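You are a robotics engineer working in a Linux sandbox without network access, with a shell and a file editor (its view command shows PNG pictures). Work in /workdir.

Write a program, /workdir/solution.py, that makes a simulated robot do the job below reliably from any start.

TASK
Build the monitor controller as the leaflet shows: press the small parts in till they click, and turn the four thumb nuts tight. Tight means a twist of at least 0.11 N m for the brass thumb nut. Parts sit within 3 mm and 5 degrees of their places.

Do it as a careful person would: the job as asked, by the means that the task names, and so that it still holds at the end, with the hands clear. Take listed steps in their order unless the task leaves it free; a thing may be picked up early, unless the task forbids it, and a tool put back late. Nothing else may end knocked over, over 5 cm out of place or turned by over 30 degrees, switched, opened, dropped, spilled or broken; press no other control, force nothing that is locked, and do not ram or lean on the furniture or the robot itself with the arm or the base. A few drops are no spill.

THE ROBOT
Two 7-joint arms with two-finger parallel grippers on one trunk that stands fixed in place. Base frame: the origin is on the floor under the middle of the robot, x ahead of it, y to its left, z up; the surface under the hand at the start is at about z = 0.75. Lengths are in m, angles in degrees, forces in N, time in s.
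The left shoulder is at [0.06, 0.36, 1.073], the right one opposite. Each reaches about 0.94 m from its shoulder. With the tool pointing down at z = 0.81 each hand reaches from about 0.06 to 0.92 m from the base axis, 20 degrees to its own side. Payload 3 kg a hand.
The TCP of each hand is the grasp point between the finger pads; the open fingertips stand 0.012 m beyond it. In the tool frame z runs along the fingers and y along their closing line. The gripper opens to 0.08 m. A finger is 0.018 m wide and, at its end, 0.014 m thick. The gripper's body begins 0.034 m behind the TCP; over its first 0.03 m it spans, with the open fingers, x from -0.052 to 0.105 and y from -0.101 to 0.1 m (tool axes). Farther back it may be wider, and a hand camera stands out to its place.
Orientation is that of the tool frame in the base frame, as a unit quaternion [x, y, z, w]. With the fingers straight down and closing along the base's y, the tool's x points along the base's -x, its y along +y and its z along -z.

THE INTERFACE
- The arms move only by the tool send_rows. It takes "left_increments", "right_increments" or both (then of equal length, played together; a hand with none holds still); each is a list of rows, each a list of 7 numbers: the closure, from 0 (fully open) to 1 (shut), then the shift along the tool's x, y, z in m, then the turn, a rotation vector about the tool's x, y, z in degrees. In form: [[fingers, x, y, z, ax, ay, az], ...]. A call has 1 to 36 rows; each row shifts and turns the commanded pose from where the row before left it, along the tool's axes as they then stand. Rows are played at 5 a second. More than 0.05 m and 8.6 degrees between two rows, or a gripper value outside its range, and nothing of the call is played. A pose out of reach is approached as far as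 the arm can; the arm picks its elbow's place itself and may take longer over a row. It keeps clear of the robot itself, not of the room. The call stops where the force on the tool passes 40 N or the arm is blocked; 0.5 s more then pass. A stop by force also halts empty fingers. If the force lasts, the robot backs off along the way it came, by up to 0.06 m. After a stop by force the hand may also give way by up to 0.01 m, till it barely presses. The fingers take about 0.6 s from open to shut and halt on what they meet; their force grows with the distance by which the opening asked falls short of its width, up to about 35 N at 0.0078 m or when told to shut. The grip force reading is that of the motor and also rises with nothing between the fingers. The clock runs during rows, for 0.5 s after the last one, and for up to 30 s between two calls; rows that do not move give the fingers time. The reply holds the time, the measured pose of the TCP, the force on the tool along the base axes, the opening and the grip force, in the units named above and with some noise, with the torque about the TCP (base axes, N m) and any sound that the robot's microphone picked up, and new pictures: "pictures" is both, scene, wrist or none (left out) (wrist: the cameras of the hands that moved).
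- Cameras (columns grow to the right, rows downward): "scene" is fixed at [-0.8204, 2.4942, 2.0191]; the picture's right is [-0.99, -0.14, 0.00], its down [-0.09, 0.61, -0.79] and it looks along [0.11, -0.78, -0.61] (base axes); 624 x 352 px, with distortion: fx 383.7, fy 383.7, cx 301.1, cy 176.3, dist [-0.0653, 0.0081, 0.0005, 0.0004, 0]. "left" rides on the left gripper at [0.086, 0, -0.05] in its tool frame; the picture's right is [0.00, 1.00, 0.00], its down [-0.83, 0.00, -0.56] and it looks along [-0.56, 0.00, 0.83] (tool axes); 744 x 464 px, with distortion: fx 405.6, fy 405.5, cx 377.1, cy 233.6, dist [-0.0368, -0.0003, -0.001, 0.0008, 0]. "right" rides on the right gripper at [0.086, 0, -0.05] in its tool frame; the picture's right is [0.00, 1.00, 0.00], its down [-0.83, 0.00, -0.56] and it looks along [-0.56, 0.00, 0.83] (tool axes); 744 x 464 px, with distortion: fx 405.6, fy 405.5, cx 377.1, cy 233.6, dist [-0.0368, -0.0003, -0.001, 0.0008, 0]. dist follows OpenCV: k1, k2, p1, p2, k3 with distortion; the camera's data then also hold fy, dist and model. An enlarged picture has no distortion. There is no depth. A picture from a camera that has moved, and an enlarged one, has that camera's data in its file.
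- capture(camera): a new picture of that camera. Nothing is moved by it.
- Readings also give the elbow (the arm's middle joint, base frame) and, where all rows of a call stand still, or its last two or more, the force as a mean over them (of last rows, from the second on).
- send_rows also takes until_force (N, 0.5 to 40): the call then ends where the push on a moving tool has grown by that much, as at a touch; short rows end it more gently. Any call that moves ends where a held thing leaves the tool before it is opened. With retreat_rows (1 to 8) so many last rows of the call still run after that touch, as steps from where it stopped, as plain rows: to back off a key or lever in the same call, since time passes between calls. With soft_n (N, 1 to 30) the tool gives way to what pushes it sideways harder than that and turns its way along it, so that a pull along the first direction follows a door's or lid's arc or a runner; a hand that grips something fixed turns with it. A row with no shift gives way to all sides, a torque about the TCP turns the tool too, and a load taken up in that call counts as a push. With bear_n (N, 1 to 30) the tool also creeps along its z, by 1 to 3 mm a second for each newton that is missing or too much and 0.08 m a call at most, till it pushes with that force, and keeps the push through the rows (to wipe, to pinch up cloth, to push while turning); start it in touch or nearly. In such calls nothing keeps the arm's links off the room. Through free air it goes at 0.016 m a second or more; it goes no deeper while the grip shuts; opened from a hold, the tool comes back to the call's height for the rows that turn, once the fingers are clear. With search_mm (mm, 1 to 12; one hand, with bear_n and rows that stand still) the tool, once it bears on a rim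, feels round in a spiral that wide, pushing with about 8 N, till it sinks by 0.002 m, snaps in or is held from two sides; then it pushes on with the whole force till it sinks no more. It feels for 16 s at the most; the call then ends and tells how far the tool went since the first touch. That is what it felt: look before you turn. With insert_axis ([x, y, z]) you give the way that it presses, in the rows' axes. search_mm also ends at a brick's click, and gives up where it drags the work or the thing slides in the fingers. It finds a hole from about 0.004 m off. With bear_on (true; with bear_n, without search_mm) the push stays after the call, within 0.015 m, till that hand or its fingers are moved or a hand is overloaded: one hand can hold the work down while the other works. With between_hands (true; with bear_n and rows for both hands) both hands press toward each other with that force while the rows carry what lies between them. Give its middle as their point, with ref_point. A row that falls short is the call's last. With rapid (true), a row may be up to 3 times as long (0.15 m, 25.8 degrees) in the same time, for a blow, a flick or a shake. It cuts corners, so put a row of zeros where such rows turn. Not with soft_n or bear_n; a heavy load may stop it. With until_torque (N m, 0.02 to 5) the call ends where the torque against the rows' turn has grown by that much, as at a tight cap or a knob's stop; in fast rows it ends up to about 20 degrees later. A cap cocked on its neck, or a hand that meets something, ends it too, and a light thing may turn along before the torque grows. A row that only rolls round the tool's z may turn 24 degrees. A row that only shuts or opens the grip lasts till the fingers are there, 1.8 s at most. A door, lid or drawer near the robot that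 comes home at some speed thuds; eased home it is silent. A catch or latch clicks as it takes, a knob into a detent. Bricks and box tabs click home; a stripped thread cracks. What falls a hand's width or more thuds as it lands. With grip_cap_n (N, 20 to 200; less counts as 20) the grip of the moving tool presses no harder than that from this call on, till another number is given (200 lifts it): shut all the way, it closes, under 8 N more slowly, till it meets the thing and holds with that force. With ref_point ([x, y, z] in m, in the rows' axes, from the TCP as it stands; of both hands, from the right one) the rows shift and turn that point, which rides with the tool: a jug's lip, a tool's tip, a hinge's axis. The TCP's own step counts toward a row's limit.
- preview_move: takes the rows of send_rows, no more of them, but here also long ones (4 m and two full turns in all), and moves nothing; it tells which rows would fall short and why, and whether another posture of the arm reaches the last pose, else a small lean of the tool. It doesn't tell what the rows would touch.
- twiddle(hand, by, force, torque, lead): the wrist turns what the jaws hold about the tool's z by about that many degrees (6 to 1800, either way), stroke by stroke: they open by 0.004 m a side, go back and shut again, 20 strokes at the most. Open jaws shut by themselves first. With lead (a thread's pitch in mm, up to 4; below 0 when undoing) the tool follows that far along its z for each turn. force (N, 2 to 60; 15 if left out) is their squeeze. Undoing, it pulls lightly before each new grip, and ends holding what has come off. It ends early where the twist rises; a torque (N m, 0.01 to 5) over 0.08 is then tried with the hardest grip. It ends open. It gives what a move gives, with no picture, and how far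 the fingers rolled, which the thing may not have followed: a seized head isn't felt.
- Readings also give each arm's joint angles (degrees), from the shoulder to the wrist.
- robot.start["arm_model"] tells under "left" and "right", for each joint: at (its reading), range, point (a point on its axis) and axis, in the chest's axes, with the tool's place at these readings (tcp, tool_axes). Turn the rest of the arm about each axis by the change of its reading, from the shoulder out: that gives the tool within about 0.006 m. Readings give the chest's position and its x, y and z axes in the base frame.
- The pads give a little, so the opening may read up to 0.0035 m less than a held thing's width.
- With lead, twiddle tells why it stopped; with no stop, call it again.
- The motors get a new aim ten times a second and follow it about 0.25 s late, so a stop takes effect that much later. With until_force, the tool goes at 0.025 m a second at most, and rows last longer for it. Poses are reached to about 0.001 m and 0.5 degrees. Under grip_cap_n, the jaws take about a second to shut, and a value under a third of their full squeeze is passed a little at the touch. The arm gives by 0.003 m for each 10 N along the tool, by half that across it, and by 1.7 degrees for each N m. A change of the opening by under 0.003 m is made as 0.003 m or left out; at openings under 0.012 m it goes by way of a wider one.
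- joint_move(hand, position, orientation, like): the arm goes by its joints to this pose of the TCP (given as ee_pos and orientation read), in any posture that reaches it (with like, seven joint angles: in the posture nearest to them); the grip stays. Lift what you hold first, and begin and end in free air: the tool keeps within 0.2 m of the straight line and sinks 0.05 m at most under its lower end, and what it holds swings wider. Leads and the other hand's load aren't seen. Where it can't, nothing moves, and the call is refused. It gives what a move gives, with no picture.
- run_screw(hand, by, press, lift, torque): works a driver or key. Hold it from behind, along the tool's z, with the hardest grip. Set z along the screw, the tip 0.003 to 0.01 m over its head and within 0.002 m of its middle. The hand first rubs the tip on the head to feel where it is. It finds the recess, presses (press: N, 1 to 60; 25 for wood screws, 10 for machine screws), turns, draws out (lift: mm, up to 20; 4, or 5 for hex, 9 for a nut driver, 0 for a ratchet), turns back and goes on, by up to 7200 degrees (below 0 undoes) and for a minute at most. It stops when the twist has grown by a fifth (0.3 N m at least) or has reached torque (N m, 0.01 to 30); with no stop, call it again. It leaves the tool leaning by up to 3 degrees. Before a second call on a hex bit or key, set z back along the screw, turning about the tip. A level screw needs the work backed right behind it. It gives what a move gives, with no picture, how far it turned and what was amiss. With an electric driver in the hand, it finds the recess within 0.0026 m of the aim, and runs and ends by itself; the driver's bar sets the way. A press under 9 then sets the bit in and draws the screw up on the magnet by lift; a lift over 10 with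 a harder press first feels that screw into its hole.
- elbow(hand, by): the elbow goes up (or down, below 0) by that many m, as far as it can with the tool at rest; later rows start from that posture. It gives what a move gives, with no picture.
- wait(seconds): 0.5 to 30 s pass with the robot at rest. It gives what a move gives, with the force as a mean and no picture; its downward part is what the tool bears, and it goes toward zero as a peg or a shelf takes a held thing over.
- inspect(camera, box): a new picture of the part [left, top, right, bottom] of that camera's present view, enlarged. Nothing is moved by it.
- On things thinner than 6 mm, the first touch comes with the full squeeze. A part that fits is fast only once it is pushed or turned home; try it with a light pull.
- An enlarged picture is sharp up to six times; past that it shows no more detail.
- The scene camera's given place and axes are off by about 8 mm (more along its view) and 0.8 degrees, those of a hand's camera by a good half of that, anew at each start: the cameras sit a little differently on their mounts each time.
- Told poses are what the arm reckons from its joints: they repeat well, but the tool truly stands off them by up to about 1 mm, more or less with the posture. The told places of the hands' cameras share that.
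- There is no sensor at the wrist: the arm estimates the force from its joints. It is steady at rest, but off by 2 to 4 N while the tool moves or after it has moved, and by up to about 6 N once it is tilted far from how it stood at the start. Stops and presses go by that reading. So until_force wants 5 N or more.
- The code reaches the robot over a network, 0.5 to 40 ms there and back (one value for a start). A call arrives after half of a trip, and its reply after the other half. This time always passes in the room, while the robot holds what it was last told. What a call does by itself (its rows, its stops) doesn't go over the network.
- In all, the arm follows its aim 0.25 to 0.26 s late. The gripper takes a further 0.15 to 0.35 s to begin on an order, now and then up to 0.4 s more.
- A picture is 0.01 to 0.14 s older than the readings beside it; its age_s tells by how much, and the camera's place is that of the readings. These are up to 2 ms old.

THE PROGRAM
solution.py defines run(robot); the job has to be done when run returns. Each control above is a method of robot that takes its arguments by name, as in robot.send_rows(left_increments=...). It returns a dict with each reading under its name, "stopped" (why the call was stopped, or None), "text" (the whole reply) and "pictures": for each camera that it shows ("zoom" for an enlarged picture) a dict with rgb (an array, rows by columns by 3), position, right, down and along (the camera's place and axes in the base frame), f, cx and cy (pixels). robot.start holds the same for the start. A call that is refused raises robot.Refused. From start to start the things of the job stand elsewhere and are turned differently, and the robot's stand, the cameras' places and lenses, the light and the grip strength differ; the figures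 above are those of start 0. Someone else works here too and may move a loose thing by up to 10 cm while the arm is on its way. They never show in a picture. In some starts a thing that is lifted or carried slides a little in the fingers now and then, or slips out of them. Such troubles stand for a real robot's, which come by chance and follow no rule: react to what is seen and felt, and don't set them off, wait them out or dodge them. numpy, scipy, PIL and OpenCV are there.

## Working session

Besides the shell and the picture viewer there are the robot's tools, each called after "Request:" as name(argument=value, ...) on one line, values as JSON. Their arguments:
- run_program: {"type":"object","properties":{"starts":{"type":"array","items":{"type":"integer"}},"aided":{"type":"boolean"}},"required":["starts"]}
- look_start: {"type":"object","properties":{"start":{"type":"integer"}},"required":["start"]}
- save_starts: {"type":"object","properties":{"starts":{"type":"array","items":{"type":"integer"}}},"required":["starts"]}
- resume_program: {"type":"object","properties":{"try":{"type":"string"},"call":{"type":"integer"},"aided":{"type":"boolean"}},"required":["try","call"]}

Start 0 reads:
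t: 0.0
left_ee_pos: [0.612, 0.2623, 1.0086]
left_orientation: [-0.001, 1.0, 0.0, -0.001]
left_contact_force: [0.0, 0.0, 0.0]
left_wrist_torque: [0.0, 0.0, 0.0]
left_width: 0.08
left_grip_force: 0.1
left_joint angles: [5.0, 6.1, 5.2, 120.5, -0.7, 53.5, 10.6]
left_elbow: [0.1738, 0.3431, 1.3781]
right_ee_pos: [0.6643, -0.2017, 1.066]
right_orientation: [-0.001, 1.0, 0.0, 0.0]
right_contact_force: [0.0, 0.0, 0.0]
right_wrist_torque: [0.0, 0.0, 0.0]
right_width: 0.08
right_grip_force: 0.1
right_joint angles: [10.5, 13.5, 4.5, 101.6, -1.2, 64.9, 15.4]
right_elbow: [0.21, -0.3249, 1.3611]
chest position: [-0.0001, -0.0002, 1.0728]
chest axes: [[1.0, 0.0004, 0.0], [-0.0004, 1.0, 0.0], [0.0, 0.0, 1.0]]
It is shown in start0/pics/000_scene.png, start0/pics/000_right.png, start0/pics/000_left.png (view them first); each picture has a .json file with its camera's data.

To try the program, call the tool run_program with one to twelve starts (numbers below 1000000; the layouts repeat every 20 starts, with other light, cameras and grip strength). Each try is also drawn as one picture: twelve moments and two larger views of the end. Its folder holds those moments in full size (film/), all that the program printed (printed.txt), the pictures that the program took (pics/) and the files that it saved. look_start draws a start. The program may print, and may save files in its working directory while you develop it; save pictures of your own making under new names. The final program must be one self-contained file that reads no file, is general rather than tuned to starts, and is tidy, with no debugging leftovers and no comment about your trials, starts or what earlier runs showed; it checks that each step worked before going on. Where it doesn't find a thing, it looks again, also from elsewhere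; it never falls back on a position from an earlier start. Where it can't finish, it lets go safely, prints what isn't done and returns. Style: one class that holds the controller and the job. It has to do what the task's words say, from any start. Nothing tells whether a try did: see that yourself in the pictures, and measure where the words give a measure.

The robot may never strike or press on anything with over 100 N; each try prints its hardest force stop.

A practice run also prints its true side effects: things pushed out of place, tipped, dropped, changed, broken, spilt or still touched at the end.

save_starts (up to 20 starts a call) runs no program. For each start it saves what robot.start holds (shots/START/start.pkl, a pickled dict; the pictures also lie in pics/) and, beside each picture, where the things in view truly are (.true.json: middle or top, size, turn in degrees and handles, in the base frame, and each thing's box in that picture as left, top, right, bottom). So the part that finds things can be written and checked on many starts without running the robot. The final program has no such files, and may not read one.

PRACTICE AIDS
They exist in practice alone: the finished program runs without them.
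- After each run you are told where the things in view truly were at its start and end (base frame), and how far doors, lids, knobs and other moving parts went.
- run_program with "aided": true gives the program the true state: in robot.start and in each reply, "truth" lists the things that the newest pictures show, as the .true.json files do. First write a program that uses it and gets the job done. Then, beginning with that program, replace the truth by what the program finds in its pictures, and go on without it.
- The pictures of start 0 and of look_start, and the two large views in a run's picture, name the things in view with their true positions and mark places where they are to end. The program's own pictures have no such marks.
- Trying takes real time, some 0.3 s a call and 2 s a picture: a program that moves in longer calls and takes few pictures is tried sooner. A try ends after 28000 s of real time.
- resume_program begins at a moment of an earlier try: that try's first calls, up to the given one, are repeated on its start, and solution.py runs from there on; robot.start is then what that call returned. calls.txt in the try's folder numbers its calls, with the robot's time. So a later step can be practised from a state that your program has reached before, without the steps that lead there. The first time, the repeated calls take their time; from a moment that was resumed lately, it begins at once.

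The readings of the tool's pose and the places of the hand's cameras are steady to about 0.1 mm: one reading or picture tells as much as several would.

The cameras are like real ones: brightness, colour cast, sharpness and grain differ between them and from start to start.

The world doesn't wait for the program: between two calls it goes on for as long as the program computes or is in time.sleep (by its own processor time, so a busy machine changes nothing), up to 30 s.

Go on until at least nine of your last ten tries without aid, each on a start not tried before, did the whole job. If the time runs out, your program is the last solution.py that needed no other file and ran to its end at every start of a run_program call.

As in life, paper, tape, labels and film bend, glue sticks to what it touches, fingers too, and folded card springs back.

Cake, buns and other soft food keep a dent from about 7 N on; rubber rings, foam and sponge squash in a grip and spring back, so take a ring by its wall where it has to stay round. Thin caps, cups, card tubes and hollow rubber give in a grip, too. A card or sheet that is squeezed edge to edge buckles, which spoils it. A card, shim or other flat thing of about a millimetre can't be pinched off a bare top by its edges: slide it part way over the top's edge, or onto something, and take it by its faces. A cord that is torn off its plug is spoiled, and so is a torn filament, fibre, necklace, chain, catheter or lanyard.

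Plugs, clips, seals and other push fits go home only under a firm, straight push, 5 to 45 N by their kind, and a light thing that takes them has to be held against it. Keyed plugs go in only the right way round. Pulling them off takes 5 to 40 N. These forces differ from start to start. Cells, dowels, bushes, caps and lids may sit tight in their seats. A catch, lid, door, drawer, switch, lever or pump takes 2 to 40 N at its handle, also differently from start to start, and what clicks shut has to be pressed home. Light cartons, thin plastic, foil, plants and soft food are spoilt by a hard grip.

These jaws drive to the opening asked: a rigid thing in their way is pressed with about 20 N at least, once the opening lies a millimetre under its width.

```bash
cd /workdir; ls -laR . | head -50; cat start0/pics/*.json; nproc; free -g; python3 -c "import cv2, scipy, numpy; print(cv2.__version__, scipy.__version__, numpy.__version__)"
```

```text
.:
total 16
drwxr-xr-x  4 agent agent 4096 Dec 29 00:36 .
drwxr-xr-x 22 root  root  4096 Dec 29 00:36 ..
drwxr-xr-x  2 agent agent 4096 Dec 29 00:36 pics
drwxr-xr-x  3 agent agent 4096 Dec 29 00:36 start0

./pics:
total 8
drwxr-xr-x 2 agent agent 4096 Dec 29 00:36 .
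drwxr-xr-x 4 agent agent 4096 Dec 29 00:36 ..

./start0:
total 12
drwxr-xr-x 3 agent agent 4096 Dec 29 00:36 .
drwxr-xr-x 4 agent agent 4096 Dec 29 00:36 ..
drwxr-xr-x 2 agent agent 4096 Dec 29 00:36 pics

./start0/pics:
total 1252
drwxr-xr-x 2 agent agent   4096 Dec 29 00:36 .
drwxr-xr-x 3 agent agent   4096 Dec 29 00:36 ..
-rw-r--r-- 1 agent agent    271 Jan  1  1970 000_left.json
-rw-r--r-- 1 agent agent 492638 Jan  1  1970 000_left.png
-rw-r--r-- 1 agent agent    274 Jan  1  1970 000_right.json
-rw-r--r-- 1 agent agent 429046 Jan  1  1970 000_right.png
-rw-r--r-- 1 agent agent    276 Jan  1  1970 000_scene.json
-rw-r--r-- 1 agent agent 332833 Jan  1  1970 000_scene.png
{"position": [0.5256, 0.2628, 1.0587], "right": [-0.0022, 1.0, 0.0011], "down": [0.8278, 0.0012, 0.561], "along": [0.561, 0.0022, -0.8278], "f": 405.6, "cx": 377.1, "cy": 233.6, "fy": 405.5, "dist": [-0.0368, -0.0003, -0.001, 0.0008, 0], "model": "radial", "age_s": 0.08}{"position": [0.578, -0.2013, 1.1168], "right": [-0.0016, 1.0, 0.0009], "down": [0.8271, 0.0007, 0.5621], "along": [0.5621, 0.0016, -0.8271], "f": 405.6, "cx": 377.1, "cy": 233.6, "fy": 405.5, "dist": [-0.0368, -0.0003, -0.001, 0.0008, 0], "model": "radial", "age_s": 0.085}{"position": [-0.8204, 2.4942, 2.0191], "right": [-0.9897, -0.1433, 0.0], "down": [-0.088, 0.6077, -0.7893], "along": [0.1131, -0.7811, -0.614], "f": 383.7, "cx": 301.1, "cy": 176.3, "fy": 383.7, "dist": [-0.0653, 0.0081, 0.0005, 0.0004, 0], "model": "radial", "age_s": 0.077}2
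               total        used        free      shared  buff/cache   available
Mem:               3           0           3           0           0           3
Swap:              0           0           0
4.12.0 1.16.1 2.3.5
```

View /workdir/start0/pics/000_scene.png

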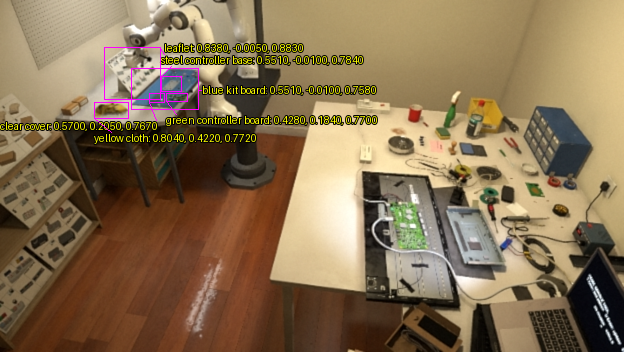

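View /workdir/start0/pics/000_right.png

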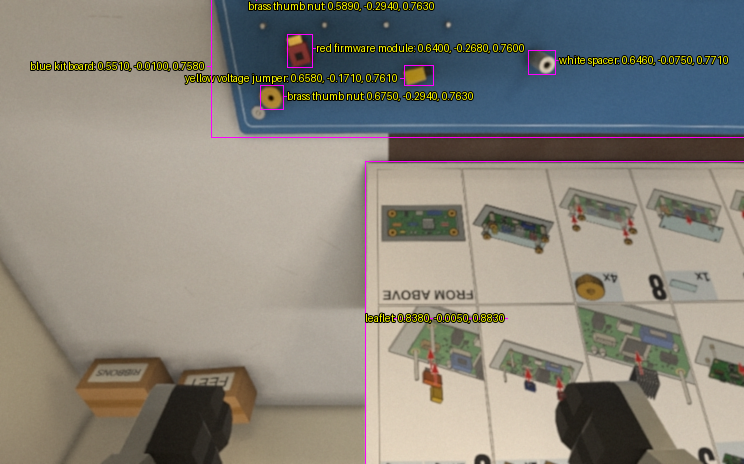

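View /workdir/start0/pics/000_left.png

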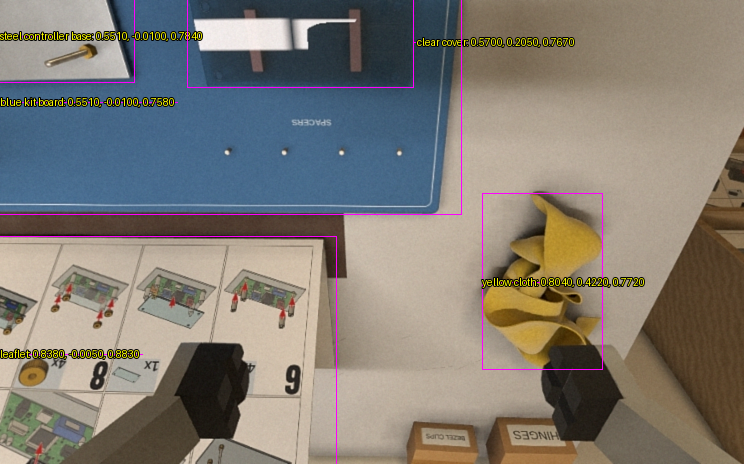

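Request:
save_starts(starts=[0,1,2,3,4,5,6,7,8,9,10,11,12,13,14,15,16,17,18,19])

```text
shots/0: start.pkl, pics/000_scene.true.json, pics/000_right.true.json, pics/000_left.true.json
shots/1: start.pkl, pics/000_scene.true.json, pics/000_right.true.json, pics/000_left.true.json
shots/2: start.pkl, pics/000_scene.true.json, pics/000_right.true.json, pics/000_left.true.json
shots/3: start.pkl, pics/000_scene.true.json, pics/000_right.true.json, pics/000_left.true.json
shots/4: start.pkl, pics/000_scene.true.json, pics/000_right.true.json, pics/000_left.true.json
shots/5: start.pkl, pics/000_scene.true.json, pics/000_right.true.json, pics/000_left.true.json
shots/6: start.pkl, pics/000_scene.true.json, pics/000_right.true.json, pics/000_left.true.json
shots/7: start.pkl, pics/000_scene.true.json, pics/000_right.true.json, pics/000_left.true.json
shots/8: start.pkl, pics/000_scene.true.json, pics/000_right.true.json, pics/000_left.true.json
shots/9: start.pkl, pics/000_scene.true.json, pics/000_right.true.json, pics/000_left.true.json
shots/10: start.pkl, pics/000_scene.true.json, pics/000_right.true.json, pics/000_left.true.json
shots/11: start.pkl, pics/000_scene.true.json, pics/000_right.true.json, pics/000_left.true.json
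shots/12: start.pkl, pics/000_scene.true.json, pics/000_right.true.json, pics/000_left.true.json
shots/13: start.pkl, pics/000_scene.true.json, pics/000_right.true.json, pics/000_left.true.json
shots/14: start.pkl, pics/000_scene.true.json, pics/000_right.true.json, pics/000_left.true.json
shots/15: start.pkl, pics/000_scene.true.json, pics/000_right.true.json, pics/000_left.true.json
shots/16: start.pkl, pics/000_scene.true.json, pics/000_right.true.json, pics/000_left.true.json
shots/17: start.pkl, pics/000_scene.true.json, pics/000_right.true.json, pics/000_left.true.json
shots/18: start.pkl, pics/000_scene.true.json, pics/000_right.true.json, pics/000_left.true.json
shots/19: start.pkl, pics/000_scene.true.json, pics/000_right.true.json, pics/000_left.true.json
```

```bash
cd /workdir; ls shots/0 shots/0/pics; cat shots/0/pics/000_scene.true.json; echo; cat shots/0/pics/000_right.true.json; echo; cat shots/0/pics/000_left.true.json; python3 -c "
import pickle
d=pickle.load(open('shots/0/start.pkl','rb'))
for k,v in d.items():
    if k!='pictures': print(k,v)
for k,v in d['pictures'].items():
    print(k,{a:(b if a!='rgb' else b.shape) for a,b in v.items()})
"
```

```text
shots/0:
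pics
start.pkl

shots/0/pics:
000_left.json
000_left.png
000_left.true.json
000_right.json
000_right.png
000_right.true.json
000_scene.json
000_scene.png
000_scene.true.json
{"time_s": 0.0, "things": [{"name": "steel controller base", "centre": [0.551, -0.01, 0.784], "size": [0.17, 0.084, 0.055], "yaw": -90.0, "tilt": 0, "foot_top_z": [0.757, 0.812], "box": [161, 76, 181, 91]}, {"name": "green controller board", "centre": [0.428, 0.184, 0.77], "size": [0.14, 0.058, 0.014], "yaw": 175.0, "tilt": 11, "foot_top_z": [0.757, 0.784], "box": [166, 93, 187, 101]}, {"name": "white spacer", "centre": [0.646, -0.075, 0.771], "size": [0.012, 0.012, 0.028], "yaw": 124.0, "tilt": 0, "foot_top_z": [0.757, 0.785]}, {"name": "clear cover", "centre": [0.57, 0.205, 0.767], "size": [0.146, 0.058, 0.003], "yaw": -90.0, "tilt": 0, "foot_top_z": [0.765, 0.768], "box": [149, 93, 164, 102]}, {"name": "red firmware module", "centre": [0.64, -0.268, 0.76], "size": [0.016, 0.006, 0.022], "yaw": 104.0, "tilt": 90, "foot_top_z": [0.757, 0.763]}, {"name": "yellow voltage jumper", "centre": [0.658, -0.171, 0.761], "size": [0.011, 0.008, 0.022], "yaw": 18.0, "tilt": 96, "foot_top_z": [0.756, 0.767]}, {"name": "brass thumb nut", "centre": [0.675, -0.294, 0.763], "size": [0.018, 0.018, 0.012], "yaw": -65.0, "tilt": 0, "foot_top_z": [0.757, 0.769]}, {"name": "brass thumb nut", "centre": [0.589, -0.294, 0.763], "size": [0.018, 0.018, 0.012], "yaw": 171.0, "tilt": 0, "foot_top_z": [0.757, 0.769]}, {"name": "yellow cloth", "centre": [0.804, 0.422, 0.772], "corners": [[0.691, 0.396, 0.764], [0.694, 0.391, 0.751], [0.892, 0.422, 0.773], [0.875, 0.496, 0.752]], "top_z": 0.826, "own_corners": [[0.694, 0.391, 0.751], [0.817, 0.386, 0.751], [0.848, 0.503, 0.751], [0.775, 0.368, 0.772]], "lies_open": 0.18, "box": [94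, 102, 128, 118]}, {"name": "leaflet", "centre": [0.838, -0.005, 0.883], "size": [0.42, 0.193, 0.265], "yaw": -90.0, "tilt": 0, "foot_top_z": [0.75, 1.015], "box": [104, 47, 160, 99]}, {"name": "blue kit board", "centre": [0.551, -0.01, 0.758], "size": [0.64, 0.32, 0.016], "yaw": -90.0, "tilt": 0, "foot_top_z": [0.75, 0.766], "box": [131, 68, 198, 109]}]}
{"time_s": 0.0, "things": [{"name": "steel controller base", "centre": [0.551, -0.01, 0.784], "size": [0.17, 0.084, 0.055], "yaw": -90.0, "tilt": 0, "foot_top_z": [0.757, 0.812]}, {"name": "green controller board", "centre": [0.428, 0.184, 0.77], "size": [0.14, 0.058, 0.014], "yaw": 175.0, "tilt": 11, "foot_top_z": [0.757, 0.784]}, {"name": "white spacer", "centre": [0.646, -0.075, 0.771], "size": [0.012, 0.012, 0.028], "yaw": 124.0, "tilt": 0, "foot_top_z": [0.757, 0.785], "box": [528, 50, 555, 74]}, {"name": "clear cover", "centre": [0.57, 0.205, 0.767], "size": [0.146, 0.058, 0.003], "yaw": -90.0, "tilt": 0, "foot_top_z": [0.765, 0.768]}, {"name": "red firmware module", "centre": [0.64, -0.268, 0.76], "size": [0.016, 0.006, 0.022], "yaw": 104.0, "tilt": 90, "foot_top_z": [0.757, 0.763], "box": [287, 34, 312, 67]}, {"name": "yellow voltage jumper", "centre": [0.658, -0.171, 0.761], "size": [0.011, 0.008, 0.022], "yaw": 18.0, "tilt": 96, "foot_top_z": [0.756, 0.767], "box": [404, 65, 433, 85]}, {"name": "brass thumb nut", "centre": [0.675, -0.294, 0.763], "size": [0.018, 0.018, 0.012], "yaw": -65.0, "tilt": 0, "foot_top_z": [0.757, 0.769], "box": [260, 85, 283, 109]}, {"name": "brass thumb nut", "centre": [0.589, -0.294, 0.763], "size": [0.018, 0.018, 0.012], "yaw": 171.0, "tilt": 0, "foot_top_z": [0.757, 0.769], "box": [248, -10, 265, -7]}, {"name": "yellow cloth", "centre": [0.804, 0.422, 0.772], "corners": [[0.691,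 0.396, 0.764], [0.694, 0.391, 0.751], [0.892, 0.422, 0.773], [0.875, 0.496, 0.752]], "top_z": 0.826, "own_corners": [[0.694, 0.391, 0.751], [0.817, 0.386, 0.751], [0.848, 0.503, 0.751], [0.775, 0.368, 0.772]], "lies_open": 0.18}, {"name": "leaflet", "centre": [0.838, -0.005, 0.883], "size": [0.42, 0.193, 0.265], "yaw": -90.0, "tilt": 0, "foot_top_z": [0.75, 1.015], "box": [365, 161, 763, 478]}, {"name": "blue kit board", "centre": [0.551, -0.01, 0.758], "size": [0.64, 0.32, 0.016], "yaw": -90.0, "tilt": 0, "foot_top_z": [0.75, 0.766], "box": [211, -10, 762, 137]}]}
{"time_s": 0.0, "things": [{"name": "steel controller base", "centre": [0.551, -0.01, 0.784], "size": [0.17, 0.084, 0.055], "yaw": -90.0, "tilt": 0, "foot_top_z": [0.757, 0.812], "box": [-5, -8, 134, 82]}, {"name": "green controller board", "centre": [0.428, 0.184, 0.77], "size": [0.14, 0.058, 0.014], "yaw": 175.0, "tilt": 11, "foot_top_z": [0.757, 0.784]}, {"name": "white spacer", "centre": [0.646, -0.075, 0.771], "size": [0.012, 0.012, 0.028], "yaw": 124.0, "tilt": 0, "foot_top_z": [0.757, 0.785]}, {"name": "clear cover", "centre": [0.57, 0.205, 0.767], "size": [0.146, 0.058, 0.003], "yaw": -90.0, "tilt": 0, "foot_top_z": [0.765, 0.768], "box": [187, -7, 413, 87]}, {"name": "red firmware module", "centre": [0.64, -0.268, 0.76], "size": [0.016, 0.006, 0.022], "yaw": 104.0, "tilt": 90, "foot_top_z": [0.757, 0.763]}, {"name": "yellow voltage jumper", "centre": [0.658, -0.171, 0.761], "size": [0.011, 0.008, 0.022], "yaw": 18.0, "tilt": 96, "foot_top_z": [0.756, 0.767]}, {"name": "brass thumb nut", "centre": [0.675, -0.294, 0.763], "size": [0.018, 0.018, 0.012], "yaw": -65.0, "tilt": 0, "foot_top_z": [0.757, 0.769]}, {"name": "brass thumb nut", "centre": [0.589, -0.294, 0.763], "size": [0.018, 0.018, 0.012], "yaw":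 171.0, "tilt": 0, "foot_top_z": [0.757, 0.769]}, {"name": "yellow cloth", "centre": [0.804, 0.422, 0.772], "corners": [[0.691, 0.396, 0.764], [0.694, 0.391, 0.751], [0.892, 0.422, 0.773], [0.875, 0.496, 0.752]], "top_z": 0.826, "own_corners": [[0.694, 0.391, 0.751], [0.817, 0.386, 0.751], [0.848, 0.503, 0.751], [0.775, 0.368, 0.772]], "lies_open": 0.18, "box": [482, 193, 602, 369]}, {"name": "leaflet", "centre": [0.838, -0.005, 0.883], "size": [0.42, 0.193, 0.265], "yaw": -90.0, "tilt": 0, "foot_top_z": [0.75, 1.015], "box": [-7, 236, 336, 477]}, {"name": "blue kit board", "centre": [0.551, -0.01, 0.758], "size": [0.64, 0.32, 0.016], "yaw": -90.0, "tilt": 0, "foot_top_z": [0.75, 0.766], "box": [-7, -11, 461, 214]}]}stopped None
text t: 0.0
left_ee_pos: [0.612, 0.2623, 1.0086]
left_orientation: [-0.001, 1.0, 0.0, -0.001]
left_contact_force: [0.0, 0.0, 0.0]
left_wrist_torque: [0.0, 0.0, 0.0]
left_width: 0.08
left_grip_force: 0.1
left_joint angles: [5.0, 6.1, 5.2, 120.5, -0.7, 53.5, 10.6]
left_elbow: [0.1738, 0.3431, 1.3781]
right_ee_pos: [0.6643, -0.2017, 1.066]
right_orientation: [-0.001, 1.0, 0.0, 0.0]
right_contact_force: [0.0, 0.0, 0.0]
right_wrist_torque: [0.0, 0.0, 0.0]
right_width: 0.08
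right_grip_force: 0.1
right_joint angles: [10.5, 13.5, 4.5, 101.6, -1.2, 64.9, 15.4]
right_elbow: [0.21, -0.3249, 1.3611]
chest position: [-0.0001, -0.0002, 1.0728]
chest axes: [[1.0, 0.0004, 0.0], [-0.0004, 1.0, 0.0], [0.0, 0.0, 1.0]]
t 0.0
left_ee_pos [0.612, 0.2623, 1.0086]
left_orientation [-0.001, 1.0, 0.0, -0.001]
left_contact_force [0.0, 0.0, 0.0]
left_wrist_torque [0.0, 0.0, 0.0]
left_width 0.08
left_grip_force 0.1
left_joint angles [5.0, 6.1, 5.2, 120.5, -0.7, 53.5, 10.6]
left_elbow [0.1738, 0.3431, 1.3781]
right_ee_pos [0.6643, -0.2017, 1.066]
right_orientation [-0.001, 1.0, 0.0, 0.0]
right_contact_force [0.0, 0.0, 0.0]
right_wrist_torque [0.0, 0.0, 0.0]
right_width 0.08
right_grip_force 0.1
right_joint angles [10.5, 13.5, 4.5, 101.6, -1.2, 64.9, 15.4]
right_elbow [0.21, -0.3249, 1.3611]
chest position [-0.0001, -0.0002, 1.0728]
chest axes [[1.0, 0.0004, 0.0], [-0.0004, 1.0, 0.0], [0.0, 0.0, 1.0]]
arm_model {'left': {'at': [4.97, 6.12, 5.16, 120.51, -0.67, 53.47, 10.58], 'range': [[-164.0, 164.0], [-99.0, 99.0], [-164.0, 164.0], [6.0, 174.0], [-164.0, 164.0], [-33.0, 179.0], [-209.0, 119.0]], 'point': [[0.06, 0.36, 0.0], [0.06, 0.36, 0.0], [0.0936, 0.3571, 0.3142], [0.1743, 0.3426, 0.3054], [0.5259, 0.2783, 0.1427], [0.5259, 0.2783, 0.1427], [0.6123, 0.2623, 0.0356]], 'axis': [[0.0, 0.0, -1.0], [0.0867, 0.9962, 0.0], [-0.1062, 0.0092, -0.9943], [0.1755, 0.9844, -0.0096], [-0.7893, 0.1465, 0.5963], [0.1824, 0.9832, -0.0001], [0.0013, -0.0001, 1.0]], 'slides': [False, False, False, False, False, False, False], 'tcp': [0.6122, 0.2623, -0.0644], 'tool_axes': [[-1.0, -0.0012, 0.0013], [-0.0012, 1.0, 0.0001], [-0.0013, 0.0001, -1.0]]}, 'right': {'at': [10.52, 13.48, 4.51, 101.63, -1.15, 64.92, 15.37], 'range': [[-164.0, 164.0], [-99.0, 99.0], [-164.0, 164.0], [6.0, 174.0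], [-164.0, 164.0], [-33.0, 179.0], [-209.0, 119.0]], 'point': [[0.06, -0.36, 0.0], [0.06, -0.36, 0.0], [0.1324, -0.3465, 0.3073], [0.2099, -0.3256, 0.2881], [0.5794, -0.2255, 0.2001], [0.5794, -0.2255, 0.2001], [0.6642, -0.2021, 0.0931]], 'axis': [[0.0, 0.0, 1.0], [-0.1826, 0.9832, 0.0], [0.2292, 0.0426, 0.9724], [-0.2573, 0.9662, 0.0184], [0.8732, 0.2406, -0.4238], [-0.2656, 0.9641, 0.0001], [0.0001, 0.0002, -1.0]], 'slides': [False, False, False, False, False, False, False], 'tcp': [0.6642, -0.2021, -0.0069], 'tool_axes': [[-1.0, -0.0006, -0.0001], [-0.0006, 1.0, 0.0002], [0.0001, 0.0002, -1.0]]}}
scene {'position': array([-0.8204,  2.4942,  2.0191]), 'right': array([-0.9897, -0.1433,  0.    ]), 'down': array([-0.088 ,  0.6077, -0.7893]), 'along': array([ 0.1131, -0.7811, -0.614 ]), 'f': 383.7, 'cx': 301.1, 'cy': 176.3, 'fy': 383.7, 'dist': array([-0.0653,  0.0081,  0.0005,  0.0004,  0.    ]), 'model': 'radial', 'age_s': 0.077, 'rgb': (352, 624, 3)}
right {'position': array([ 0.578 , -0.2013,  1.1168]), 'right': array([-1.6e-03,  1.0e+00,  9.0e-04]), 'down': array([8.271e-01, 7.000e-04, 5.621e-01]), 'along': array([ 0.5621,  0.0016, -0.8271]), 'f': 405.6, 'cx': 377.1, 'cy': 233.6, 'fy': 405.5, 'dist': array([-0.0368, -0.0003, -0.001 ,  0.0008,  0.    ]), 'model': 'radial', 'age_s': 0.085, 'rgb': (464, 744, 3)}
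left {'position': array([0.5256, 0.2628, 1.0587]), 'right': array([-0.0022,  1.    ,  0.0011]), 'down': array([0.8278, 0.0012, 0.561 ]), 'along': array([ 0.561 ,  0.0022, -0.8278]), 'f': 405.6, 'cx': 377.1, 'cy': 233.6, 'fy': 405.5, 'dist': array([-0.0368, -0.0003, -0.001 ,  0.0008,  0.    ]), 'model': 'radial', 'age_s': 0.08, 'rgb': (464, 744, 3)}
```

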